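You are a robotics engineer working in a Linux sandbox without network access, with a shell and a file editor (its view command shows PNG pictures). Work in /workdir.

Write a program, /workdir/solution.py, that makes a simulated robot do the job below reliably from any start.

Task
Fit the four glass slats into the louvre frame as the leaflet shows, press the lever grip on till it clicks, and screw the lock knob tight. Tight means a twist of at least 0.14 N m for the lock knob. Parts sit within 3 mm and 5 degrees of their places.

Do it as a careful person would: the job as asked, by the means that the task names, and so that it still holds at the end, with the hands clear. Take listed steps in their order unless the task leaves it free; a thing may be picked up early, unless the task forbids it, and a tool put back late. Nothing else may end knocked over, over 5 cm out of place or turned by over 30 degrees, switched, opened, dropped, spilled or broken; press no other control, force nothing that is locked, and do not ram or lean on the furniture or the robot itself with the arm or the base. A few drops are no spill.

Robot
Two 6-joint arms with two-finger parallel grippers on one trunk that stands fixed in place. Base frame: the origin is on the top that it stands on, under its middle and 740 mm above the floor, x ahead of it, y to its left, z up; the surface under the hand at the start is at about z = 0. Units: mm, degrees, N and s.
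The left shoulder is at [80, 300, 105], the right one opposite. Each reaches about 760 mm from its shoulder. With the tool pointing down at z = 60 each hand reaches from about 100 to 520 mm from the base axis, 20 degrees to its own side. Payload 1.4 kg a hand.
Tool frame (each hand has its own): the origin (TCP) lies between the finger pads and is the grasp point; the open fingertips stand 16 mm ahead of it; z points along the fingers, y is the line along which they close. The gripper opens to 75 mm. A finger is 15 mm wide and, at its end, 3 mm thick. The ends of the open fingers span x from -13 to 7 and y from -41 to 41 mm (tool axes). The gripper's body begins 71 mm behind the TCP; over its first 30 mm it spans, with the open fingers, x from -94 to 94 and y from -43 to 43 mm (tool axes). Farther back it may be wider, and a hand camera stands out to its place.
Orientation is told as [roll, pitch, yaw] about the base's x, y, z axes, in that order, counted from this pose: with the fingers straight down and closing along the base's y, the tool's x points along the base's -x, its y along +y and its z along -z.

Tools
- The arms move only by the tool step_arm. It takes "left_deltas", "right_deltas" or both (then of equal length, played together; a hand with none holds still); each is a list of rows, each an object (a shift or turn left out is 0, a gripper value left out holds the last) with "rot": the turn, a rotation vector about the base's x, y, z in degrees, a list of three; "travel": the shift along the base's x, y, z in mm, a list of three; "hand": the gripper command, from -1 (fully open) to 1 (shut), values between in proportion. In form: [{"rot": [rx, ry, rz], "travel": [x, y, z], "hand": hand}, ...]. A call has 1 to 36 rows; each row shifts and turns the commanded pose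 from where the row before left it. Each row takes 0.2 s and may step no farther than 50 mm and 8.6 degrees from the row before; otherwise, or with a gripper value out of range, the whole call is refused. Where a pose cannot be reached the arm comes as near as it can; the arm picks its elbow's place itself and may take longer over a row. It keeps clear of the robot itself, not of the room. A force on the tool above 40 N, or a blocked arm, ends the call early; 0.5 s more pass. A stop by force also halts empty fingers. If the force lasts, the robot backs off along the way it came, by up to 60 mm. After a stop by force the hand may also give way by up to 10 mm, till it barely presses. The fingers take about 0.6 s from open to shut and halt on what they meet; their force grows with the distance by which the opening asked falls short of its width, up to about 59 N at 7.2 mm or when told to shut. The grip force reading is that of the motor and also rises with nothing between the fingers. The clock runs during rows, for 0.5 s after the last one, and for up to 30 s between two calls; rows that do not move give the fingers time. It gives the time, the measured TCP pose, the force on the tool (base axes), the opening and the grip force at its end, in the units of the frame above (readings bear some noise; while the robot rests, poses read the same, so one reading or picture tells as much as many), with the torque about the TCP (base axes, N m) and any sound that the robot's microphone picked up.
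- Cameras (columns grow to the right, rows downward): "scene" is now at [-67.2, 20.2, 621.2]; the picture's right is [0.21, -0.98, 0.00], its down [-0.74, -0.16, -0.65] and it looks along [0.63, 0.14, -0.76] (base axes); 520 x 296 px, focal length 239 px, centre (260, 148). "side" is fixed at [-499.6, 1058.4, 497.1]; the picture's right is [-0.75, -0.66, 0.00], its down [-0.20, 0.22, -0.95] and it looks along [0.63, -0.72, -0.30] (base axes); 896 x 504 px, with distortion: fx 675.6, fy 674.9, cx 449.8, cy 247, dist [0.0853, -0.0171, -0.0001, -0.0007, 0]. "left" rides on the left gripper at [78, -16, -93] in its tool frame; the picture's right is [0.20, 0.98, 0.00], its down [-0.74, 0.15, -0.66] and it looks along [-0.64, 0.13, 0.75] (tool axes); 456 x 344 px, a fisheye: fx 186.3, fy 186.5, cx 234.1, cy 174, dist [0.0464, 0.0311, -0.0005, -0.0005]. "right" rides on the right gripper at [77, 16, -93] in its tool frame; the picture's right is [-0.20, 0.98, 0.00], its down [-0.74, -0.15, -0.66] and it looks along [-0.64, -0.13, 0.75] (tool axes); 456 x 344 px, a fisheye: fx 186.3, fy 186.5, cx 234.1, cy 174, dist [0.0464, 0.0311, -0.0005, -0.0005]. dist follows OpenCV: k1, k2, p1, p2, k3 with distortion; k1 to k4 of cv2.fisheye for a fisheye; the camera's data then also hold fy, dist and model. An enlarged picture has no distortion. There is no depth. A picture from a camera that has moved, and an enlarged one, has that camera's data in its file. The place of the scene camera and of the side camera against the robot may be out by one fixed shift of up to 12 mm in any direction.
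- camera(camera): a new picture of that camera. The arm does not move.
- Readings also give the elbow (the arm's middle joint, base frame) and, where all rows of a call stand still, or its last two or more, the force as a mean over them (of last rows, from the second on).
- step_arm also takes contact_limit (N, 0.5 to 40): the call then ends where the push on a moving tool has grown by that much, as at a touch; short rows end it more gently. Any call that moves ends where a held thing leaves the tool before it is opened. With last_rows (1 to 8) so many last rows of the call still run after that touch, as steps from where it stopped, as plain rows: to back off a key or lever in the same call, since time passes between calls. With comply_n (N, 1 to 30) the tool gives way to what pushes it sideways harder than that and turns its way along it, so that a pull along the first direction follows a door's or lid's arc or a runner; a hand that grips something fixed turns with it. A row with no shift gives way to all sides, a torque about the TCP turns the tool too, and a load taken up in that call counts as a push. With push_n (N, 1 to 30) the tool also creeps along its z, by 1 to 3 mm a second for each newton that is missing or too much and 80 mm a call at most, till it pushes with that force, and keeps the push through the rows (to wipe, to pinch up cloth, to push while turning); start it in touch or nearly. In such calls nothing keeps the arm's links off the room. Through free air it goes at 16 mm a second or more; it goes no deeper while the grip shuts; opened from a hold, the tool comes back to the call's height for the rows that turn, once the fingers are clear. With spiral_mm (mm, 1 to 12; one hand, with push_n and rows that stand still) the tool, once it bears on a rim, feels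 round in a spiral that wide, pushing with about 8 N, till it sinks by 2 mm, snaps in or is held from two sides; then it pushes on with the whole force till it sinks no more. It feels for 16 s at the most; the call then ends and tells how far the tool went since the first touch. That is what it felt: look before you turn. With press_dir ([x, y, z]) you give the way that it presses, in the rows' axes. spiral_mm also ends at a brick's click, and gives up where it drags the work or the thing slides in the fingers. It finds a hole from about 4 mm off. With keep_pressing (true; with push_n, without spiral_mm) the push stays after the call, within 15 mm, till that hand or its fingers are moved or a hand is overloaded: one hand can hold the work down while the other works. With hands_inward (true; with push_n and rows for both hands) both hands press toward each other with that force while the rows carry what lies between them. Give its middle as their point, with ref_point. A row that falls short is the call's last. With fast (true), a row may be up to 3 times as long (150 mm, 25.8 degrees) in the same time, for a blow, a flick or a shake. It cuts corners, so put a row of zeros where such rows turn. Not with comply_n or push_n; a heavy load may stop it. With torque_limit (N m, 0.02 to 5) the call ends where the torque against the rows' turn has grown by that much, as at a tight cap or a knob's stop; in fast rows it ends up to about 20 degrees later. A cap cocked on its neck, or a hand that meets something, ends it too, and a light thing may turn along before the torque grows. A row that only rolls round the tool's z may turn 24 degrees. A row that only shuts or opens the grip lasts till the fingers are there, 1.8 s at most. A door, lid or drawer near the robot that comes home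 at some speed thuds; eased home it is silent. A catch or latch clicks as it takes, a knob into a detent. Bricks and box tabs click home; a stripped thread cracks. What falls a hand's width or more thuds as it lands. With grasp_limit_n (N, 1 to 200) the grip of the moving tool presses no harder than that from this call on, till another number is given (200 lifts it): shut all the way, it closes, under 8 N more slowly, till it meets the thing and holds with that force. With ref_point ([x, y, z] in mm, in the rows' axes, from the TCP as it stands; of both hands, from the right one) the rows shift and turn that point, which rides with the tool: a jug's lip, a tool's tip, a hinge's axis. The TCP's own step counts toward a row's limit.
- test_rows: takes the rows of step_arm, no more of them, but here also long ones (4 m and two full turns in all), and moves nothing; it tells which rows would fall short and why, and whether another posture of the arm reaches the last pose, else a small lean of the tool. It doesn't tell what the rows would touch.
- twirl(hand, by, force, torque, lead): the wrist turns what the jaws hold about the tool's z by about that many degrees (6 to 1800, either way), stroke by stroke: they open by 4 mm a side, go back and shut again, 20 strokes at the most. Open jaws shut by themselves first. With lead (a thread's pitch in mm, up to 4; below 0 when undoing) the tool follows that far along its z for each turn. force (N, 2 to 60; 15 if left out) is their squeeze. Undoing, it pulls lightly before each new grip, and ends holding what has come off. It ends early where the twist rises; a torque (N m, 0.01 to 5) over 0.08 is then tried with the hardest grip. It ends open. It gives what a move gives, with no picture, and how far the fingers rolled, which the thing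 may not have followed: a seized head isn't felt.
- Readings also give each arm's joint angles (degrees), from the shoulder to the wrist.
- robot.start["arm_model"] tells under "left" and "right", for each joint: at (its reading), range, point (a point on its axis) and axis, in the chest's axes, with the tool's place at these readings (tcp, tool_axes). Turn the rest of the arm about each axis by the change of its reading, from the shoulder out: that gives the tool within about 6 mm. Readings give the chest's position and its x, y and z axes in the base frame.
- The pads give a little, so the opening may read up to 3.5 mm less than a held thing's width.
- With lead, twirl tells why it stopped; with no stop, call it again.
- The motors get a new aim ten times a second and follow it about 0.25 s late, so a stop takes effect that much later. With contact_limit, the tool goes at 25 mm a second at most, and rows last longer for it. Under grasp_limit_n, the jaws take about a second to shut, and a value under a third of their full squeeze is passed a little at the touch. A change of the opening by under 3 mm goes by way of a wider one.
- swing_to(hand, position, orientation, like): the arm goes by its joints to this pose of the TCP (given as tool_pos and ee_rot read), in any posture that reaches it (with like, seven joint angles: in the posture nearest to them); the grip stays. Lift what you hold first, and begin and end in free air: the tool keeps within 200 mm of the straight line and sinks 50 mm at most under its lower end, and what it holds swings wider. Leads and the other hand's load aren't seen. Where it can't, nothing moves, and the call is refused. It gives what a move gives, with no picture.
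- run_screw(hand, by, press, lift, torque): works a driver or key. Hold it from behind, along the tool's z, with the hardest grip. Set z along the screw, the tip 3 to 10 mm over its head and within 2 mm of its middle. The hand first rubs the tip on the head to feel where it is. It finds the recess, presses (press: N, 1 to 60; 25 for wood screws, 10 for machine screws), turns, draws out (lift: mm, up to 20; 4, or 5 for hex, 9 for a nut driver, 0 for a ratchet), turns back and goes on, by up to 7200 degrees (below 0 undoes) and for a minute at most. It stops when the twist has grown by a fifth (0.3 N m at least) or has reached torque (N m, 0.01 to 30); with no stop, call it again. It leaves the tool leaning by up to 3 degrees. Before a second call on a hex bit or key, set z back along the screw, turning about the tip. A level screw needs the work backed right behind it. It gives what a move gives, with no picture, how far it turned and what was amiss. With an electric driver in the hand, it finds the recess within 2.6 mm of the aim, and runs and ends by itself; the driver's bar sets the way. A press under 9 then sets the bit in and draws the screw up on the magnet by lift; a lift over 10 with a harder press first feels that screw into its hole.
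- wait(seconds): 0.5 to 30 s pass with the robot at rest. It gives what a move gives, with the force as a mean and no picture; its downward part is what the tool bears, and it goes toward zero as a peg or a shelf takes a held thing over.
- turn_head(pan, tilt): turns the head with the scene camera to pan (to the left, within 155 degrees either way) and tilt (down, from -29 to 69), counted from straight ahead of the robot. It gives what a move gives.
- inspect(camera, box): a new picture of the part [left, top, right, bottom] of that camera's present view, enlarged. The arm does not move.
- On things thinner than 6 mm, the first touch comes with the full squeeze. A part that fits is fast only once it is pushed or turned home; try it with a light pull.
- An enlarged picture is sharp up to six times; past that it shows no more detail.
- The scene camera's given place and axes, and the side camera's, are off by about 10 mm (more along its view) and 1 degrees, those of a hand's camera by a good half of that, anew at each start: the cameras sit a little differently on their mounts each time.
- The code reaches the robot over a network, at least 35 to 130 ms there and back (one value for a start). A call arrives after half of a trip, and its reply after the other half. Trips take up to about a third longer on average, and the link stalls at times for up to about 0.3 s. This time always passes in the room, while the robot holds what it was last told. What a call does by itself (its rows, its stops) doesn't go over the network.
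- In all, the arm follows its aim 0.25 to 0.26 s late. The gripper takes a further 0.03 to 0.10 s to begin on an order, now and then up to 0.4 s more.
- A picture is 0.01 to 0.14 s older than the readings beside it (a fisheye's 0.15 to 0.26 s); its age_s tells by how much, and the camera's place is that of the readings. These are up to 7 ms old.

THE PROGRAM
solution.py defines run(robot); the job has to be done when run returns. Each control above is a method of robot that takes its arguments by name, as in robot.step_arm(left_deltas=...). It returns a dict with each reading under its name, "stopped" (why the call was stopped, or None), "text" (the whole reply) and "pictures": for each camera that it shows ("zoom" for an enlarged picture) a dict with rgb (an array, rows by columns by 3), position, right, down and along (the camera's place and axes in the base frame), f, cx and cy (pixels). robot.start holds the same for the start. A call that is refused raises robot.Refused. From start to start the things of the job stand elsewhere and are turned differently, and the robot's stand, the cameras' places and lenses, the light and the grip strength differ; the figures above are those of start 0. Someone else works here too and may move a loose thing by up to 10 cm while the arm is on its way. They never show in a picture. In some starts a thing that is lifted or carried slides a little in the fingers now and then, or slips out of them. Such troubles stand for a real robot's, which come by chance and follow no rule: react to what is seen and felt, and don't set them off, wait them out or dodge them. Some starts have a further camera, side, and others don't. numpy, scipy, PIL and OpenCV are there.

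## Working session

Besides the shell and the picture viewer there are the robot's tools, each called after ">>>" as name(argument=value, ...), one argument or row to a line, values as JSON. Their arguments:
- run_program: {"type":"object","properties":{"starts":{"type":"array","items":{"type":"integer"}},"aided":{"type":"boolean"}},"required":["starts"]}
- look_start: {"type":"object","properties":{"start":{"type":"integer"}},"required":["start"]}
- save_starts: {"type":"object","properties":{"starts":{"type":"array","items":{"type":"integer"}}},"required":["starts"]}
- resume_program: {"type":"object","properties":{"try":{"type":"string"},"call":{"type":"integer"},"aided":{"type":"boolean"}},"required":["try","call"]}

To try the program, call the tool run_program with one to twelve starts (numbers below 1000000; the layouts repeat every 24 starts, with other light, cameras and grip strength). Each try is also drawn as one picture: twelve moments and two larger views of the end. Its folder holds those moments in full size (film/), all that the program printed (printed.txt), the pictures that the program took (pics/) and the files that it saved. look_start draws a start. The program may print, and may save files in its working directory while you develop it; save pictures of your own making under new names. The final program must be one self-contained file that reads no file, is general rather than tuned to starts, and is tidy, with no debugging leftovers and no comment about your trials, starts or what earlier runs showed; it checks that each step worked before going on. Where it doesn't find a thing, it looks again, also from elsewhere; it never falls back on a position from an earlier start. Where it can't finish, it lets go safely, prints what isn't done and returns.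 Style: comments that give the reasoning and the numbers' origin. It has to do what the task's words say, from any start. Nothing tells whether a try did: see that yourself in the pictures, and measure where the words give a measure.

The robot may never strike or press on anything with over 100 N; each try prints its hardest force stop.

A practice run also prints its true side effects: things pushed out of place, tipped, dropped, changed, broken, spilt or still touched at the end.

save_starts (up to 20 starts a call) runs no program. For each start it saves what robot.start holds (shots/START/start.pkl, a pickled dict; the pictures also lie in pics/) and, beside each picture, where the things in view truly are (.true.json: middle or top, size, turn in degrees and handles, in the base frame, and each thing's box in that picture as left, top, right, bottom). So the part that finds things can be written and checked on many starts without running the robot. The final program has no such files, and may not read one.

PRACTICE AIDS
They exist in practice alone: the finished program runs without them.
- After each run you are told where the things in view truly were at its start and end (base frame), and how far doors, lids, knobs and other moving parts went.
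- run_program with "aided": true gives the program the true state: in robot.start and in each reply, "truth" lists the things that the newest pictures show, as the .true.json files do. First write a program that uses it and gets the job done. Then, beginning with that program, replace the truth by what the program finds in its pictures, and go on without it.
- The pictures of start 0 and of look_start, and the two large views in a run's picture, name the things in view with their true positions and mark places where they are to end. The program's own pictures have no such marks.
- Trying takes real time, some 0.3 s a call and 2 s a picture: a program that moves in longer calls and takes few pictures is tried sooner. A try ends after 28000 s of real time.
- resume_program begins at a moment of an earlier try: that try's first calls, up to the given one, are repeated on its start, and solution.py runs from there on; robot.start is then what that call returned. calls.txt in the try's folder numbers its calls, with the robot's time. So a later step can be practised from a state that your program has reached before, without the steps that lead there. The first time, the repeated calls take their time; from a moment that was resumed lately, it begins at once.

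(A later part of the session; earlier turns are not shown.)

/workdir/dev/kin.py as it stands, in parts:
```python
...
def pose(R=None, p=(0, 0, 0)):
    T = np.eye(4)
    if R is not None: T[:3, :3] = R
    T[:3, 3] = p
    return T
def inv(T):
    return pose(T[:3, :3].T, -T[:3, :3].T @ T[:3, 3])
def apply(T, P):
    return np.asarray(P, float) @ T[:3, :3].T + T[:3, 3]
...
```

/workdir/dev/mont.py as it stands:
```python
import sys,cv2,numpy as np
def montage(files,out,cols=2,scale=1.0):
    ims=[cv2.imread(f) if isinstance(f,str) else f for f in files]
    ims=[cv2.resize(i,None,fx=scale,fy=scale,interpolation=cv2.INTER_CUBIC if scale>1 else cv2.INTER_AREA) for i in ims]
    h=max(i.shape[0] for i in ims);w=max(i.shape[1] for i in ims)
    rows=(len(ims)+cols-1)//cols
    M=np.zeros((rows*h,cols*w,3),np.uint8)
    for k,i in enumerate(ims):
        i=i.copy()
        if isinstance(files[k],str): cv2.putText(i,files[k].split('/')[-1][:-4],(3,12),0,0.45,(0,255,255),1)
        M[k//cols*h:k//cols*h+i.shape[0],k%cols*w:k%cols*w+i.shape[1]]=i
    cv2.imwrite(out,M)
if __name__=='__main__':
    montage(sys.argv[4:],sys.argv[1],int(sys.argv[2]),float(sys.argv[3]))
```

>>> run_program(
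  starts=[0],
)

```text
start 0: the program ran to its end; ended at 51 s after 109 calls; force stops 0; side effects: none; picture: runs/005_start0/film.png
truly, at the start (base frame, mm): glass slat middle [365.0, -60.0, 62.0], turned -90.0 degrees; glass slat middle [365.0, -103.0, 62.0], turned -90.0 degrees; glass slat middle [365.0, -146.0, 62.0], turned -90.0 degrees; glass slat middle [365.0, -189.0, 62.0], turned -90.0 degrees; lever grip middle [250.0, 520.0, 10.0], turned 179.0 degrees; lock knob middle [318.0, 512.0, 13.0], turned -46.0 degrees; louvre frame middle [365.0, 190.0, 68.0], turned -90.0 degrees; louvre work board middle [385.0, 140.0, 17.0], turned -90.0 degrees; louvre leaflet middle [679.0, 128.0, 133.0], turned -92.0 degrees; stove work board middle [425.0, -240.0, -239.0], turned 0.0 degrees; canoe work board middle [425.0, 140.0, -189.0], turned 0.0 degrees; tambi press work board middle [425.0, 520.0, -235.0], turned 0.0 degrees; pot support middle [180.0, -190.0, -231.0], turned 0.0 degrees
truly, at the end (base frame, mm): glass slat middle [365.0, -60.0, 62.0], turned -90.0 degrees; glass slat middle [365.0, -103.0, 62.0], turned -90.0 degrees; glass slat middle [365.0, -146.0, 62.0], turned -90.0 degrees; glass slat middle [365.0, -189.0, 62.0], turned -90.0 degrees; lever grip middle [250.0, 520.0, 10.0], turned 179.0 degrees; lock knob middle [318.0, 512.0, 13.0], turned -46.0 degrees; louvre frame middle [365.0, 190.0, 68.0], turned -90.0 degrees; louvre work board middle [385.0, 140.0, 17.0], turned -90.0 degrees; louvre leaflet middle [679.0, 128.0, 133.0], turned -92.0 degrees; canoe work board middle [425.0, 140.0, -189.0], turned 0.0 degrees; cross boom middle [120.0, 70.0, -231.0], turned 90.0 degrees
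 -0.63]), 'f': 173.5, 'cx': 372.0, 'cy': 83.7, 'age_s': 0.193, 'rgb': (456, 456, 3)}
1.99 times; it has an f, cx and cy of its own {'position': array([251.8, 413.2, 250.4]), 'right': array([ 0.84,  0.54, -0.01]), 'down': array([ 0.34, -0.53,  0.78]), 'along': array([ 0.41, -0.66, -0.63]), 'f': 371.0, 'cx': 212.0, 'cy': 225.4, 'age_s': 0.2, 'rgb': (456, 456, 3)}
0.94 times; it has an f, cx and cy of its own {'position': array([251.8, 413.2, 250.4]), 'right': array([ 0.84,  0.54, -0.01]), 'down': array([ 0.34, -0.53,  0.78]), 'along': array([ 0.41, -0.66, -0.63]), 'f': 174.8, 'cx': 80.9, 'cy': 80.9, 'age_s': 0.183, 'rgb': (456, 456, 3)}
swing [330, 60, 170] [0, -10, -60] 49.6 [326.7, 57.5, 170.1] [-0.5, -10.5, -63.5] F [-2.4, 1.0, -1.6] [-0.05, 0.02, -0.04] q [42.8, 21.5, 0.0, 67.6, 81.3, 85.8, -20.5] 75.0 None
1.12 times; it has an f, cx and cy of its own {'position': array([267.5, 132.3, 248.4]), 'right': array([ 0.76,  0.65, -0.04]), 'down': array([ 0.43, -0.46,  0.78]), 'along': array([ 0.49, -0.61, -0.63]), 'f': 208.8, 'cx': 447.7, 'cy': 447.7, 'age_s': 0.194, 'rgb': (456, 456, 3)}
1.57 times; it has an f, cx and cy of its own {'position': array([267.5, 132.3, 248.4]), 'right': array([ 0.76,  0.65, -0.04]), 'down': array([ 0.43, -0.46,  0.78]), 'along': array([ 0.49, -0.61, -0.63]), 'f': 293.4, 'cx': 211.5, 'cy': 447.3, 'age_s': 0.201, 'rgb': (456, 456, 3)}
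1.13 times; it has an f, cx and cy of its own {'position': array([267.5, 132.3, 248.4]), 'right': array([ 0.76,  0.65, -0.04]), 'down': array([ 0.43, -0.46,  0.78]), 'along': array([ 0.49, -0.61, -0.63]), 'f': 210.0, 'cx': 5.5, 'cy': 450.1, 'age_s': 0.184, 'rgb': (456, 456, 3)}
0.93 times; it has an f, cx and cy of its own {'position': array([267.5, 132.3, 248.4]), 'right': array([ 0.76,  0.65, -0.04]), 'down': array([ 0.43, -0.46,  0.78]), 'along': array([ 0.49, -0.61, -0.63]), 'f': 173.5, 'cx': 372.0, 'cy': 83.7, 'age_s': 0.2, 'rgb': (456, 456, 3)}
1.99 times; it has an f, cx and cy of its own {'position': array([267.5, 132.3, 248.4]), 'right': array([ 0.76,  0.65, -0.04]), 'down': array([ 0.43, -0.46,  0.78]), 'along': array([ 0.49, -0.61, -0.63]), 'f': 371.0, 'cx': 212.0, 'cy': 225.4, 'age_s': 0.207, 'rgb': (456, 456, 3)}
0.94 times; it has an f, cx and cy of its own {'position': array([267.5, 132.3, 248.4]), 'right': array([ 0.76,  0.65, -0.04]), 'down': array([ 0.43, -0.46,  0.78]), 'along': array([ 0.49, -0.61, -0.63]), 'f': 174.8, 'cx': 80.9, 'cy': 80.9, 'age_s': 0.213, 'rgb': (456, 456, 3)}
```

```bash
cd /workdir; cat runs/005*/printed.txt | cut -c1-330
```

```text
up 1.4 [395.7, 295.0, 205.9] [-0.7, -22.8, 0.4] F [2.3, 0.1, 2.5] [0.02, 0.02, 0.0] q [0.6, 4.9, 0.0, 81.2, 71.1, 89.7, 0.9] 75.0 None
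zero 2.1 [397.0, 294.9, 205.8] [-0.7, -23.1, 0.4] F [1.5, 0.1, 1.2] [0.0, 0.01, 0.0] q [0.6, 4.9, 0.0, 81.3, 70.6, 89.7, 0.9] 75.0 None
zero 2.9 [397.0, 294.9, 205.8] [-0.7, -23.1, 0.4] F [2.3, 0.1, 2.4] [0.01, 0.02, 0.08] q [0.6, 4.9, 0.0, 81.3, 70.6, 89.7, 0.9] 75.0 None
zero 3.6 [397.0, 294.9, 205.7] [-0.7, -23.1, 0.4] F [1.8, -0.8, 2.0] [-0.01, 0.04, -0.02] q [0.6, 4.9, 0.0, 81.3, 70.6, 89.7, 0.9] 75.0 None
time: 3.6
left_tool_pos: [397.0, 294.9, 205.7]
left_ee_rot: [-0.7, -23.1, 0.4]
left_ft_force: [1.8, -0.8, 2.0]
left_mean force: [1.63, 0.01, 1.59]
left_moment: [-0.01, 0.04, -0.02]
left_width: 75.0
left_grip_force: 0.1
left_joint angles: [0.6, 4.9, 0.0, 81.3, 70.6, 89.7, 0.9]
left_elbow: [103.0, 299.9, 368.3]
right_tool_pos: [398.4, -295.4, 202.8]
right_ee_rot: [1.0, -22.6, -0.4]
right_ft_force: [2.5, -0.4, 1.6]
right_mean force: [2.12, -0.04, 2.08]
right_moment: [-0.03, 0.05, -0.01]
right_width: 75.0
right_grip_force: 0.0
right_joint angles: [0.4, 5.5, 0.0, 81.2, 70.6, 89.3, 0.7]
right_elbow: [106.1, -299.9, 368.2]
left joints allow a turn about the tool's z of: [120.0, -120.0]
chest position: [0.0, -0.0, 105.0]
chest axes: [[1.0, 0.0, 0.0], [0.0, 1.0, 0.0], [0.0, 0.0, 1.0]]
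head pan, tilt: [12.2, 49.5]
[1, 0, 0] 4.4 [397.0, 295.0, 205.7] [-0.7, -23.1, 0.4] F [1.5, -0.4, 0.9] [0.01, 0.01, 0.0] q [0.6, 4.9, 0.0, 81.4, 70.6, 89.7, 0.9] 75.0 None
[1, 0, 0] 5.1 [397.0, 294.8, 205.6] [-0.7, -23.1, 0.4] F [0.8, -0.3, 0.9] [0.02, 0.04, 0.05] q [0.6, 4.9, 0.0, 81.4, 70.6, 89.7, 0.9] 75.0 None
[1, 0, 0] 5.9 [397.0, 294.8, 205.5] [-0.7, -23.1, 0.4] F [0.9, -0.3, -0.2] [0.0, 0.03, -0.03] q [0.6, 4.9, 0.0, 81.4, 70.6, 89.7, 0.9] 75.0 None
[1, 0, 0] 6.6 [397.1, 295.0, 205.4] [-0.7, -23.1, 0.4] F [-0.5, -0.6, -0.1] [0.03, 0.01, 0.02] q [0.6, 4.9, 0.0, 81.4, 70.6, 89.7, 0.9] 75.0 None
[1, 0, 0] 7.4 [397.1, 295.1, 205.4] [-0.7, -23.1, 0.4] F [-1.5, -0.4, -1.3] [0.03, 0.04, 0.02] q [0.6, 5.0, 0.0, 81.4, 70.6, 89.7, 0.9] 75.0 None
[-1, 0, 0] 8.1 [397.2, 295.1, 205.4] [-0.7, -23.1, 0.4] F [-0.4, -0.3, -0.3] [-0.01, 0.03, 0.03] q [0.6, 5.0, 0.0, 81.4, 70.6, 89.7, 0.9] 75.0 None
[-1, 0, 0] 8.8 [397.2, 295.0, 205.6] [-0.7, -23.1, 0.4] F [-0.5, -0.3, 0.1] [-0.02, 0.04, 0.02] q [0.6, 4.9, 0.0, 81.4, 70.6, 89.7, 0.9] 75.0 None
[-1, 0, 0] 9.6 [397.2, 295.0, 205.6] [-0.7, -23.1, 0.4] F [-0.5, -0.1, -1.0] [0.01, 0.07, -0.02] q [0.6, 4.9, 0.0, 81.4, 70.6, 89.7, 0.9] 75.0 None
[-1, 0, 0] 10.3 [397.1, 294.8, 205.6] [-0.7, -23.1, 0.4] F [0.0, -0.9, 0.3] [-0.01, 0.06, -0.01] q [0.6, 4.9, 0.0, 81.3, 70.6, 89.7, 0.9] 75.0 None
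[-1, 0, 0] 11.1 [397.1, 295.1, 205.7] [-0.7, -23.1, 0.4] F [0.7, -0.2, 0.9] [0.01, 0.04, 0.0] q [0.6, 4.9, 0.0, 81.3, 70.6, 89.7, 0.9] 75.0 None
[-1, 0, 0] 11.8 [397.0, 295.1, 205.7] [-0.7, -23.1, 0.4] F [2.8, -0.5, 1.3] [-0.03, 0.0, 0.0] q [0.6, 4.9, 0.0, 81.3, 70.6, 89.7, 0.9] 75.0 None
[0, 1, 0] 12.6 [397.0, 295.3, 205.7] [-0.7, -23.1, 0.4] F [2.1, 0.3, 1.6] [0.0, 0.0, 0.04] q [0.5, 4.9, 0.0, 81.4, 70.6, 89.7, 0.9] 75.0 None
[0, 1, 0] 13.3 [396.7, 296.1, 205.6] [-0.7, -23.1, 0.5] F [1.7, -0.3, 1.7] [0.01, 0.05, 0.06] q [0.4, 4.9, 0.0, 81.4, 70.6, 89.6, 0.8] 75.0 None
[0, 1, 0] 14.1 [396.8, 297.0, 205.7] [-0.7, -23.1, 0.6] F [2.0, -0.8, 1.9] [0.05, 0.07, 0.08] q [0.2, 4.9, 0.0, 81.4, 70.6, 89.6, 0.8] 75.0 None
[0, 1, 0] 14.8 [396.8, 297.9, 205.4] [-0.7, -23.1, 0.7] F [1.6, 0.1, 2.7] [0.03, 0.01, 0.01] q [0.1, 4.9, 0.0, 81.4, 70.6, 89.6, 0.7] 75.0 None
[0, 1, 0] 15.6 [396.8, 299.3, 205.6] [-0.6, -23.1, 0.7] F [2.4, 0.0, 2.7] [-0.01, 0.01, 0.04] q [-0.1, 4.9, 0.0, 81.4, 70.6, 89.6, 0.5] 75.0 None
[0, -1, 0] 16.3 [396.8, 299.3, 205.5] [-0.6, -23.1, 0.7] F [1.5, -0.5, 1.1] [-0.01, 0.04, 0.01] q [-0.1, 4.9, 0.0, 81.4, 70.6, 89.6, 0.5] 75.0 None
[0, -1, 0] 17.1 [396.8, 298.9, 205.4] [-0.6, -23.1, 0.6] F [2.1, 0.1, 2.1] [0.03, 0.02, 0.02] q [-0.1, 4.9, 0.0, 81.5, 70.6, 89.6, 0.5] 75.0 None
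[0, -1, 0] 17.8 [396.3, 298.0, 204.8] [-0.6, -23.0, 0.5] F [1.9, -0.4, 1.5] [-0.02, 0.02, 0.0] q [0.1, 4.9, 0.0, 81.6, 70.6, 89.6, 0.5] 75.0 None
[0, -1, 0] 18.6 [396.2, 297.7, 204.8] [-0.6, -23.0, 0.4] F [2.2, 0.3, 0.1] [0.02, 0.04, 0.01] q [0.2, 4.9, 0.0, 81.6, 70.6, 89.6, 0.6] 75.0 None
[0, -1, 0] 19.3 [396.4, 297.1, 204.6] [-0.6, -22.9, 0.4] F [0.7, -0.2, 1.0] [-0.01, 0.03, 0.02] q [0.2, 4.9, 0.0, 81.6, 70.6, 89.6, 0.6] 75.0 None
[0, -1, 0] 20.1 [396.3, 297.0, 204.6] [-0.6, -22.9, 0.4] F [1.4, 0.3, 0.5] [0.0, 0.01, -0.03] q [0.2, 4.9, 0.0, 81.6, 70.6, 89.6, 0.6] 75.0 None
[0, 0, 1] 20.8 [396.5, 295.9, 204.7] [-0.6, -22.9, 0.2] F [0.7, 0.2, 1.3] [0.01, -0.01, -0.05] q [0.4, 4.9, 0.0, 81.6, 70.6, 89.6, 0.6] 75.0 None
[0, 0, 1] 21.6 [396.5, 295.8, 204.7] [-0.6, -22.9, 0.2] F [0.5, 0.6, 0.2] [-0.01, 0.04, -0.01] q [0.4, 4.9, 0.0, 81.6, 70.6, 89.6, 0.6] 75.0 None
[0, 0, 1] 22.3 [396.5, 295.9, 204.7] [-0.6, -22.9, 0.2] F [0.2, -0.6, -0.3] [0.01, 0.0, -0.02] q [0.4, 4.9, 0.0, 81.6, 70.6, 89.6, 0.6] 75.0 None
[0, 0, 1] 23.1 [396.5, 295.8, 204.8] [-0.6, -22.9, 0.2] F [0.1, 0.4, -0.8] [0.01, -0.03, 0.0] q [0.4, 4.9, 0.0, 81.6, 70.6, 89.6, 0.6] 75.0 None
[0, 0, 1] 23.8 [396.5, 295.8, 204.8] [-0.6, -23.0, 0.2] F [-1.2, -0.1, -1.9] [0.01, -0.04, 0.0] q [0.4, 4.9, 0.0, 81.5, 70.6, 89.6, 0.6] 75.0 None
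[0, 0, -1] 24.6 [396.5, 295.8, 204.9] [-0.6, -23.0, 0.2] F [0.6, 0.4, -2.0] [0.07, -0.06, 0.0] q [0.4, 4.9, 0.0, 81.5, 70.6, 89.6, 0.6] 75.0 None
[0, 0, -1] 25.3 [396.6, 295.8, 205.0] [-0.6, -23.0, 0.2] F [-0.6, 0.5, -0.8] [0.06, -0.01, 0.0] q [0.4, 4.9, 0.0, 81.5, 70.6, 89.6, 0.6] 75.0 None
[0, 0, -1] 26.1 [396.6, 295.7, 205.0] [-0.6, -23.0, 0.2] F [0.1, 1.5, 0.6] [0.06, 0.02, 0.06] q [0.4, 4.9, 0.0, 81.5, 70.6, 89.6, 0.6] 75.0 None
[0, 0, -1] 26.8 [396.6, 295.7, 205.0] [-0.6, -23.0, 0.2] F [0.4, 0.7, 1.3] [0.06, 0.05, -0.08] q [0.4, 4.9, 0.0, 81.5, 70.6, 89.6, 0.6] 75.0 None
[0, 0, -1] 27.6 [396.6, 295.7, 205.0] [-0.6, -23.0, 0.2] F [1.5, 0.1, 1.6] [0.01, 0.04, -0.01] q [0.5, 4.9, 0.0, 81.5, 70.6, 89.6, 0.6] 75.0 None
[0, 0, -1] 28.3 [396.6, 295.7, 204.9] [-0.6, -23.0, 0.2] F [1.6, 0.5, 2.5] [0.02, 0.06, 0.01] q [0.5, 4.9, 0.0, 81.6, 70.6, 89.6, 0.6] 75.0 None
[0, 0, -1] 29.1 [396.7, 295.6, 203.8] [-0.6, -23.0, 0.2] F [1.4, 0.1, 2.5] [0.04, 0.04, -0.01] q [0.5, 4.8, 0.0, 81.9, 70.3, 89.6, 0.6] 75.0 None
[0, 0, -1] 29.8 [397.0, 295.7, 201.8] [-0.6, -22.9, 0.2] F [2.0, -0.1, 2.1] [0.0, 0.06, 0.0] q [0.5, 4.8, 0.0, 82.3, 70.0, 89.6, 0.6] 75.0 None
wait 32.4 [397.1, 295.6, 201.7] [-0.6, -22.9, 0.2] F [2.7, 0.7, 2.5] [0.03, 0.02, -0.01] q [0.5, 4.8, 0.0, 82.3, 69.9, 89.6, 0.6] 75.0 None
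{'stopped': None, 'text': 'left hand would fall short: row 1 (row 1: joint 4 at its end (1 is at the shoulder); short by 155.0 mm and 16.0 degrees; no clear posture reaches the last pose from here)', 'left hand would fall short': 'row 1 (row 1: joint 4 at its end (1 is at the shoulder); short by 155.0 mm and 16.0 degrees; no cle
swing 34.0 [119.6, 605.5, 166.0] [1.0, -12.1, 70.8] F [-0.1, 0.0, 1.2] [0.05, 0.04, 0.05] q [-78.2, 7.7, 0.0, 86.1, 74.1, 89.4, -7.3] 75.0 None
time: 34.0
left_tool_pos: [119.6, 605.5, 166.0]
left_ee_rot: [1.0, -12.1, 70.8]
left_ft_force: [-0.1, 0.0, 1.2]
left_moment: [0.05, 0.04, 0.05]
left_width: 75.0
left_grip_force: 0.0
left_joint angles: [-78.2, 7.7, 0.0, 86.1, 74.1, 89.4, -7.3]
left_elbow: [70.8, 353.9, 366.9]
right_tool_pos: [397.7, -295.5, 201.9]
right_ee_rot: [0.9, -22.5, -0.4]
right_ft_force: [2.0, 0.8, 1.5]
right_moment: [-0.01, 0.05, -0.01]
right_width: 75.0
right_grip_force: 0.2
right_joint angles: [0.4, 5.4, 0.0, 81.6, 70.5, 89.4, 0.7]
right_elbow: [104.9, -299.9, 368.0]
chest position: [0.0, -0.0, 105.0]
chest axes: [[1.0, 0.0002, 0.0], [-0.0002, 1.0, 0.0], [0.0, 0.0, 1.0]]
head pan, tilt: [12.2, 49.5]
swing 35.6 [121.0, -555.4, 159.4] [-0.6, -10.4, -70.4] F [-0.5, -2.7, 0.4] [-0.04, -0.01, -0.04] q [-75.9, -1.7, 0.0, 97.5, 73.7, 89.6, -5.4] 75.0 None
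dict_keys([])
swing [330, 190, 170] [0, -10, 0] 39.6 [335.5, 186.3, 168.2] [-0.8, -9.9, -0.9] F [2.8, -0.8, 1.9] [-0.05, -0.04, -0.02] q [21.1, 6.7, 0.0, 86.7, 77.0, 92.7, 19.8] 75.0 None
1.12 times; it has an f, cx and cy of its own {'position': array([242.1, 172.8, 246.8]), 'right': array([-0.19,  0.98, -0.04]), 'down': array([0.62, 0.15, 0.77]), 'along': array([ 0.76,  0.12, -0.63]), 'f': 208.8, 'cx': 447.7, 'cy': 447.7, 'age_s': 0.201, 'rgb': (456, 456, 3)}
1.57 times; it has an f, cx and cy of its own {'position': array([242.1, 172.8, 246.8]), 'right': array([-0.19,  0.98, -0.04]), 'down': array([0.62, 0.15, 0.77]), 'along': array([ 0.76,  0.12, -0.63]), 'f': 293.4, 'cx': 211.5, 'cy': 447.3, 'age_s': 0.184, 'rgb': (456, 456, 3)}
1.13 times; it has an f, cx and cy of its own {'position': array([242. , 172.8, 246.8]), 'right': array([-0.19,  0.98, -0.04]), 'down': array([0.62, 0.15, 0.77]), 'along': array([ 0.76,  0.12, -0.63]), 'f': 210.0, 'cx': 5.5, 'cy': 450.1, 'age_s': 0.2, 'rgb': (456, 456, 3)}
0.93 times; it has an f, cx and cy of its own {'position': array([242. , 172.8, 246.8]), 'right': array([-0.19,  0.98, -0.04]), 'down': array([0.62, 0.15, 0.77]), 'along': array([ 0.76,  0.12, -0.63]), 'f': 173.5, 'cx': 372.0, 'cy': 83.7, 'age_s': 0.183, 'rgb': (456, 456, 3)}
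1.99 times; it has an f, cx and cy of its own {'position': array([242. , 172.8, 246.8]), 'right': array([-0.19,  0.98, -0.04]), 'down': array([0.62, 0.15, 0.77]), 'along': array([ 0.76,  0.12, -0.63]), 'f': 371.0, 'cx': 212.0, 'cy': 225.4, 'age_s': 0.2, 'rgb': (456, 456, 3)}
0.94 times; it has an f, cx and cy of its own {'position': array([242. , 172.8, 246.8]), 'right': array([-0.19,  0.98, -0.04]), 'down': array([0.62, 0.15, 0.77]), 'along': array([ 0.76,  0.12, -0.63]), 'f': 174.8, 'cx': 80.9, 'cy': 80.9, 'age_s': 0.196, 'rgb': (456, 456, 3)}
swing [250, 150, 170] [0, -10, 0] 41.8 [252.2, 146.8, 172.6] [-0.9, -9.8, -1.9] F [1.4, -0.5, 1.4] [-0.04, 0.01, -0.01] q [36.1, -4.8, 0.0, 97.3, 78.8, 94.8, 33.8] 75.0 None
1.12 times; it has an f, cx and cy of its own {'position': array([159.2, 132.6, 250.5]), 'right': array([-0.19,  0.98, -0.04]), 'down': array([0.61, 0.15, 0.77]), 'along': array([ 0.77,  0.12, -0.63]), 'f': 208.8, 'cx': 447.7, 'cy': 447.7, 'age_s': 0.213, 'rgb': (456, 456, 3)}
1.57 times; it has an f, cx and cy of its own {'position': array([159.2, 132.6, 250.5]), 'right': array([-0.19,  0.98, -0.04]), 'down': array([0.61, 0.15, 0.77]), 'along': array([ 0.77,  0.12, -0.63]), 'f': 293.4, 'cx': 211.5, 'cy': 447.3, 'age_s': 0.196, 'rgb': (456, 456, 3)}
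1.13 times; it has an f, cx and cy of its own {'position': array([159.2, 132.6, 250.5]), 'right': array([-0.19,  0.98, -0.04]), 'down': array([0.61, 0.15, 0.77]), 'along': array([ 0.77,  0.12, -0.63]), 'f': 210.0, 'cx': 5.5, 'cy': 450.1, 'age_s': 0.202, 'rgb': (456, 456, 3)}
0.93 times; it has an f, cx and cy of its own {'position': array([159.1, 132.6, 250.5]), 'right': array([-0.19,  0.98, -0.04]), 'down': array([0.61, 0.15, 0.77]), 'along': array([ 0.77,  0.12, -0.63]), 'f': 173.5, 'cx': 372.0, 'cy': 83.7, 'age_s': 0.185, 'rgb': (456, 456, 3)}
1.99 times; it has an f, cx and cy of its own {'position': array([159.1, 132.6, 250.5]), 'right': array([-0.19,  0.98, -0.04]), 'down': array([0.61, 0.15, 0.77]), 'along': array([ 0.77,  0.12, -0.63]), 'f': 371.0, 'cx': 212.0, 'cy': 225.4, 'age_s': 0.192, 'rgb': (456, 456, 3)}
0.94 times; it has an f, cx and cy of its own {'position': array([159.1, 132.6, 250.5]), 'right': array([-0.19,  0.98, -0.04]), 'down': array([0.61, 0.15, 0.77]), 'along': array([ 0.77,  0.12, -0.63]), 'f': 174.8, 'cx': 80.9, 'cy': 80.9, 'age_s': 0.208, 'rgb': (456, 456, 3)}
swing [365, 325, 200] [0, -30, 0] 44.4 [358.4, 325.6, 190.7] [-0.1, -27.1, 2.8] F [0.6, -0.7, -1.2] [-0.02, 0.05, 0.02] q [-5.2, -7.9, 0.0, 98.4, 62.4, 88.8, -2.1] 75.0 None
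1.12 times; it has an f, cx and cy of its own {'position': array([248.3, 307.8, 237.9]), 'right': array([-0.2 ,  0.98, -0.09]), 'down': array([0.35, 0.16, 0.92]), 'along': array([ 0.92,  0.15, -0.37]), 'f': 208.8, 'cx': 447.7, 'cy': 447.7, 'age_s': 0.203, 'rgb': (456, 456, 3)}
1.57 times; it has an f, cx and cy of its own {'position': array([248.3, 307.8, 237.9]), 'right': array([-0.2 ,  0.98, -0.09]), 'down': array([0.35, 0.16, 0.92]), 'along': array([ 0.92,  0.15, -0.37]), 'f': 293.4, 'cx': 211.5, 'cy': 447.3, 'age_s': 0.186, 'rgb': (456, 456, 3)}
1.13 times; it has an f, cx and cy of its own {'position': array([248.3, 307.8, 237.9]), 'right': array([-0.2 ,  0.98, -0.09]), 'down': array([0.35, 0.16, 0.92]), 'along': array([ 0.92,  0.15, -0.37]), 'f': 210.0, 'cx': 5.5, 'cy': 450.1, 'age_s': 0.193, 'rgb': (456, 456, 3)}
0.93 times; it has an f, cx and cy of its own {'position': array([248.3, 307.8, 237.9]), 'right': array([-0.2 ,  0.98, -0.09]), 'down': array([0.35, 0.16, 0.92]), 'along': array([ 0.92,  0.15, -0.37]), 'f': 173.5, 'cx': 372.0, 'cy': 83.7, 'age_s': 0.209, 'rgb': (456, 456, 3)}
1.99 times; it has an f, cx and cy of its own {'position': array([248.3, 307.8, 237.9]), 'right': array([-0.2 ,  0.98, -0.09]), 'down': array([0.35, 0.16, 0.92]), 'along': array([ 0.92,  0.15, -0.37]), 'f': 371.0, 'cx': 212.0, 'cy': 225.4, 'age_s': 0.192, 'rgb': (456, 456, 3)}
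0.94 times; it has an f, cx and cy of its own {'position': array([248.3, 307.8, 237.9]), 'right': array([-0.2 ,  0.98, -0.09]), 'down': array([0.35, 0.16, 0.93]), 'along': array([ 0.92,  0.15, -0.37]), 'f': 174.8, 'cx': 80.9, 'cy': 80.9, 'age_s': 0.209, 'rgb': (456, 456, 3)}
swing [300, 330, 170] [0, -10, -70] 46.9 [303.1, 333.3, 172.5] [1.7, -9.9, -65.9] F [0.0, 1.3, -0.3] [-0.01, -0.01, 0.01] q [-4.2, -6.2, 0.0, 98.6, 82.6, 81.3, -69.5] 75.0 None
1.12 times; it has an f, cx and cy of its own {'position': array([251.8, 413.2, 250.4]), 'right': array([ 0.84,  0.54, -0.01]), 'down': array([ 0.34, -0.53,  0.78]), 'along': array([ 0.41, -0.66, -0.63]), 'f': 208.8, 'cx': 447.7, 'cy': 447.7, 'age_s': 0.211, 'rgb': (456, 456, 3)}
1.57 times; it has an f, cx and cy of its own {'position': array([251.8, 413.2, 250.4]), 'right': array([ 0.84,  0.54, -0.01]), 'down': array([ 0.34, -0.53,  0.78]), 'along': array([ 0.41, -0.66, -0.63]), 'f': 293.4, 'cx': 211.5, 'cy': 447.3, 'age_s': 0.194, 'rgb': (456, 456, 3)}
1.13 times; it has an f, cx and cy of its own {'position': array([251.8, 413.2, 250.4]), 'right': array([ 0.84,  0.54, -0.01]), 'down': array([ 0.34, -0.53,  0.78]), 'along': array([ 0.41, -0.66, -0.63]), 'f': 210.0, 'cx': 5.5, 'cy': 450.1, 'age_s': 0.21, 'rgb': (456, 456, 3)}
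0.93 times; it has an f, cx and cy of its own {'position': array([251.8, 413.2, 250.4]), 'right': array([ 0.84,  0.54, -0.01]), 'down': array([ 0.34, -0.53,  0.78]), 'along': array([ 0.41, -0.66, -0.63]), 'f': 173.5, 'cx': 372.0, 'cy': 83.7, 'age_s': 0.193, 'rgb': (456, 456, 3)}
1.99 times; it has an f, cx and cy of its own {'position': array([251.8, 413.2, 250.4]), 'right': array([ 0.84,  0.54, -0.01]), 'down': array([ 0.34, -0.53,  0.78]), 'along': array([ 0.41, -0.66, -0.63]), 'f': 371.0, 'cx': 212.0, 'cy': 225.4, 'age_s': 0.2, 'rgb': (456, 456, 3)}
0.94 times; it has an f, cx and cy of its own {'position': array([251.8, 413.2, 250.4]), 'right': array([ 0.84,  0.54, -0.01]), 'down': array([ 0.34, -0.53,  0.78]), 'along': array([ 0.41, -0.66, -0.63]), 'f': 174.8, 'cx': 80.9, 'cy': 80.9, 'age_s': 0.183, 'rgb': (456, 456, 3)}
swing [330, 60, 170] [0, -10, -60] 49.6 [326.7, 57.5, 170.1] [-0.5, -10.5, -63.5] F [-2.4, 1.0, -1.6] [-0.05, 0.02, -0.04] q [42.8, 21.5, 0.0, 67.6, 81.3, 85.8, -20.5] 75.0 None
1.12 times; it has an f, cx and cy of its own {'position': array([267.5, 132.3, 248.4]), 'right': array([ 0.76,  0.65, -0.04]), 'down': array([ 0.43, -0.46,  0.78]), 'along': array([ 0.49, -0.61, -0.63]), 'f': 208.8, 'cx': 447.7, 'cy': 447.7, 'age_s': 0.194, 'rgb': (456, 456, 3)}
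1.57 times; it has an f, cx and cy of its own {'position': array([267.5, 132.3, 248.4]), 'right': array([ 0.76,  0.65, -0.04]), 'down': array([ 0.43, -0.46,  0.78]), 'along': array([ 0.49, -0.61, -0.63]), 'f': 293.4, 'cx': 211.5, 'cy': 447.3, 'age_s': 0.201, 'rgb': (456, 456, 3)}
1.13 times; it has an f, cx and cy of its own {'position': array([267.5, 132.3, 248.4]), 'right': array([ 0.76,  0.65, -0.04]), 'down': array([ 0.43, -0.46,  0.78]), 'along': array([ 0.49, -0.61, -0.63]), 'f': 210.0, 'cx': 5.5, 'cy': 450.1, 'age_s': 0.184, 'rgb': (456, 456, 3)}
0.93 times; it has an f, cx and cy of its own {'position': array([267.5, 132.3, 248.4]), 'right': array([ 0.76,  0.65, -0.04]), 'down': array([ 0.43, -0.46,  0.78]), 'along': array([ 0.49, -0.61, -0.63]), 'f': 173.5, 'cx': 372.0, 'cy': 83.7, 'age_s': 0.2, 'rgb': (456, 456, 3)}
1.99 times; it has an f, cx and cy of its own {'position': array([267.5, 132.3, 248.4]), 'right': array([ 0.76,  0.65, -0.04]), 'down': array([ 0.43, -0.46,  0.78]), 'along': array([ 0.49, -0.61, -0.63]), 'f': 371.0, 'cx': 212.0, 'cy': 225.4, 'age_s': 0.207, 'rgb': (456, 456, 3)}
0.94 times; it has an f, cx and cy of its own {'position': array([267.5, 132.3, 248.4]), 'right': array([ 0.76,  0.65, -0.04]), 'down': array([ 0.43, -0.46,  0.78]), 'along': array([ 0.49, -0.61, -0.63]), 'f': 174.8, 'cx': 80.9, 'cy': 80.9, 'age_s': 0.213, 'rgb': (456, 456, 3)}
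```

```bash
cd /workdir; P=runs/005_start0/pics; ls $P/*.png | xargs -n1 basename | tr '\n' ' '; python3 dev/mont.py /tmp/a.png 3 1.35 $(ls $P/*_left.png | tail -5)
```

```text
000_left.png 000_right.png 000_scene.png 000_side.png 051_scene.png 052_zoom.png 053_zoom.png 054_zoom.png 055_zoom.png 056_zoom.png 057_zoom.png 058_zoom.png 059_zoom.png 060_zoom.png 061_zoom.png 062_zoom.png 063_zoom.png 064_zoom.png 065_side.png 066_zoom.png 067_zoom.png 068_zoom.png 069_zoom.png 070_zoom.png 073_left.png 074_zoom.png 075_zoom.png 076_zoom.png 077_zoom.png 078_zoom.png 079_zoom.png 083_left.png 084_zoom.png 085_zoom.png 086_zoom.png 087_zoom.png 088_zoom.png 089_zoom.png 092_left.png 093_zoom.png 094_zoom.png 095_zoom.png 096_zoom.png 097_zoom.png 098_zoom.png 102_left.png 103_zoom.png 104_zoom.png 105_zoom.png 106_zoom.png 107_zoom.png 108_zoom.png 111_left.png 112_zoom.png 113_zoom.png 114_zoom.png 115_zoom.png 116_zoom.png 117_zoom.png 
```

View /tmp/a.png

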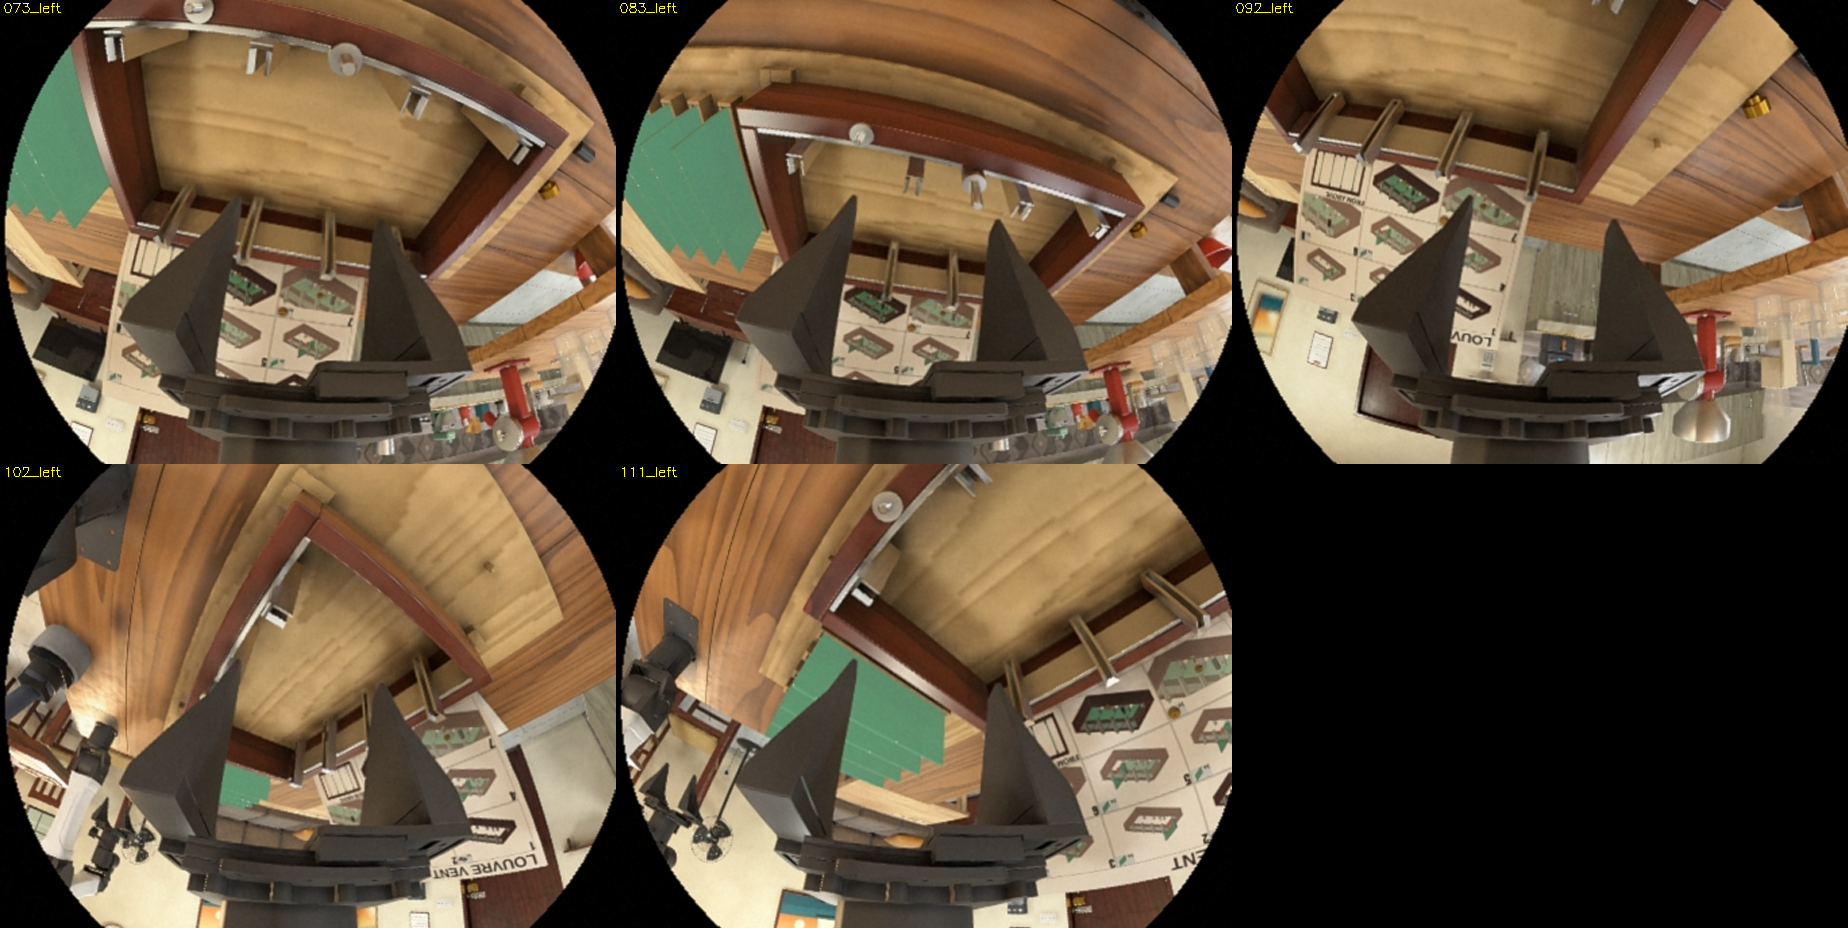

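```bash
cd /workdir; cat > dev/vis.py <<'E'
from kin import *
import json,glob,os
from scipy.ndimage import map_coordinates
np.set_printoptions(precision=2,suppress=True,linewidth=200)
class Pic:
    def __init__(s,d):
        s.rgb=np.asarray(d['rgb']); s.f=np.array([d['f'],d.get('fy',d['f'])]); s.c=np.array([d['cx'],d['cy']])
        s.model=d.get('model'); s.dist=np.array(d.get('dist',[0]*5),float)
        R=Rotation.from_matrix(np.c_[d['right'],d['down'],d['along']]).as_matrix()
        s.T=pose(R,d['position']); s.off=0.5
    def project(s,P):
        P=np.asarray(P,float)
        if s.model=='fisheye':
            r=np.hypot(P[...,0],P[...,1])+1e-9; t=np.arctan2(r,P[...,2]); k=s.dist;t2=t*t
            xy=P[...,:2]*(t*(1+t2*(k[0]+t2*(k[1]+t2*(k[2]+t2*k[3]))))/r)[...,None]
        else:
            xy=P[...,:2]/np.maximum(P[...,2:],1e-3)
            if s.model=='radial':
                k=s.dist;x,y=xy[...,0],xy[...,1];r2=x*x+y*y;g=1+r2*(k[0]+r2*(k[1]+r2*k[4]))
                xy=np.stack([x*g+2*k[2]*x*y+k[3]*(r2+2*x*x),y*g+k[2]*(r2+2*y*y)+2*k[3]*x*y],-1)
        return xy*s.f+s.c-s.off
    def ray(s,uv):
        xy=(np.asarray(uv,float)+s.off-s.c)/s.f
        if s.model=='fisheye':
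            d=np.linalg.norm(xy,axis=-1)+1e-9;t=d.copy();k=s.dist
            for _ in range(20):
                t2=t*t;t=t-(t*(1+t2*(k[0]+t2*(k[1]+t2*(k[2]+t2*k[3]))))-d)/(1+t2*(3*k[0]+t2*(5*k[1]+t2*(7*k[2]+9*t2*k[3]))))
            return np.concatenate([xy*(np.sin(t)/d)[...,None],np.cos(t)[...,None]],-1)
        v=np.concatenate([xy,np.ones_like(xy[...,:1])],-1)
        return v/np.linalg.norm(v,axis=-1,keepdims=True)
def load(run,n):
    f=glob.glob(f'/workdir/runs/{run:03d}_*/pics/{n:03d}_*.png')[0] if isinstance(n,int) else glob.glob(f'/workdir/runs/{run:03d}_*/pics/{n}.png')[0]
    d=json.load(open(f[:-4]+'.json')); d['rgb']=cv2.imread(f)[...,::-1].copy()
    return Pic(d)
def box_edges(x0,x1,y0,y1,z0,z1):
    E=[]
    for a in (0,1):
        for b in (0,1):
            E+=[[(x0,(y0,y1)[a],(z0,z1)[b]),(x1,(y0,y1)[a],(z0,z1)[b])],[((x0,x1)[a],y0,(z0,z1)[b]),((x0,x1)[a],y1,(z0,z1)[b])],[((x0,x1)[a],(y0,y1)[b],z0),((x0,x1)[a],(y0,y1)[b],z1)]]
    return E
def draw(p,T,E,scale=2,col=(0,255,255),im=None):
    if im is None: im=cv2.resize(p.rgb[...,::-1],None,fx=scale,fy=scale,interpolation=cv2.INTER_CUBIC)
    for a,b in E:
        Pc=apply(inv(T),np.linspace(a,b,30))
        uv=(p.project(Pc[Pc[:,2]>5])+0.5)*scale-0.5
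        uv=uv[np.abs(uv).max(1)<2e4]
        cv2.polylines(im,[np.round(uv*16).astype(np.int32)],False,col,1,cv2.LINE_AA,4)
    return im
def grid(p,scale=2,step=20):
    im=cv2.resize(p.rgb[...,::-1],None,fx=scale,fy=scale,interpolation=cv2.INTER_CUBIC)
    return im
E
P=runs/005_start0/pics; python3 dev/mont.py /tmp/a.png 3 1.2 $P/05[3-9]_zoom.png $P/06[0-1]_zoom.png; python3 dev/mont.py /tmp/b.png 2 1 $P/06[6-9]_zoom.png; cat $P/051_scene.json $P/053_zoom.json $P/066_zoom.json
```

```text
{"position": [-68.8, 24.6, 620.4], "right": [0.2603, -0.9655, 0.0], "down": [-0.7394, -0.1993, -0.643], "along": [0.6209, 0.1674, -0.7658], "f": 238.9, "cx": 260.0, "cy": 148.0, "age_s": 0.037}{"position": [-68.8, 24.6, 620.4], "right": [0.2603, -0.9655, 0.0], "down": [-0.7394, -0.1993, -0.643], "along": [0.6209, 0.1674, -0.7658], "f": 1427.7, "cx": 567.8, "cy": 228.7, "age_s": 0.027}{"position": [-499.6, 1058.4, 497.1], "right": [-0.7539, -0.657, 0.0], "down": [-0.1959, 0.2247, -0.9545], "along": [0.6272, -0.7196, -0.2981], "f": 4066.3, "cx": 1075.0, "cy": 162.6, "age_s": 0.042}
```

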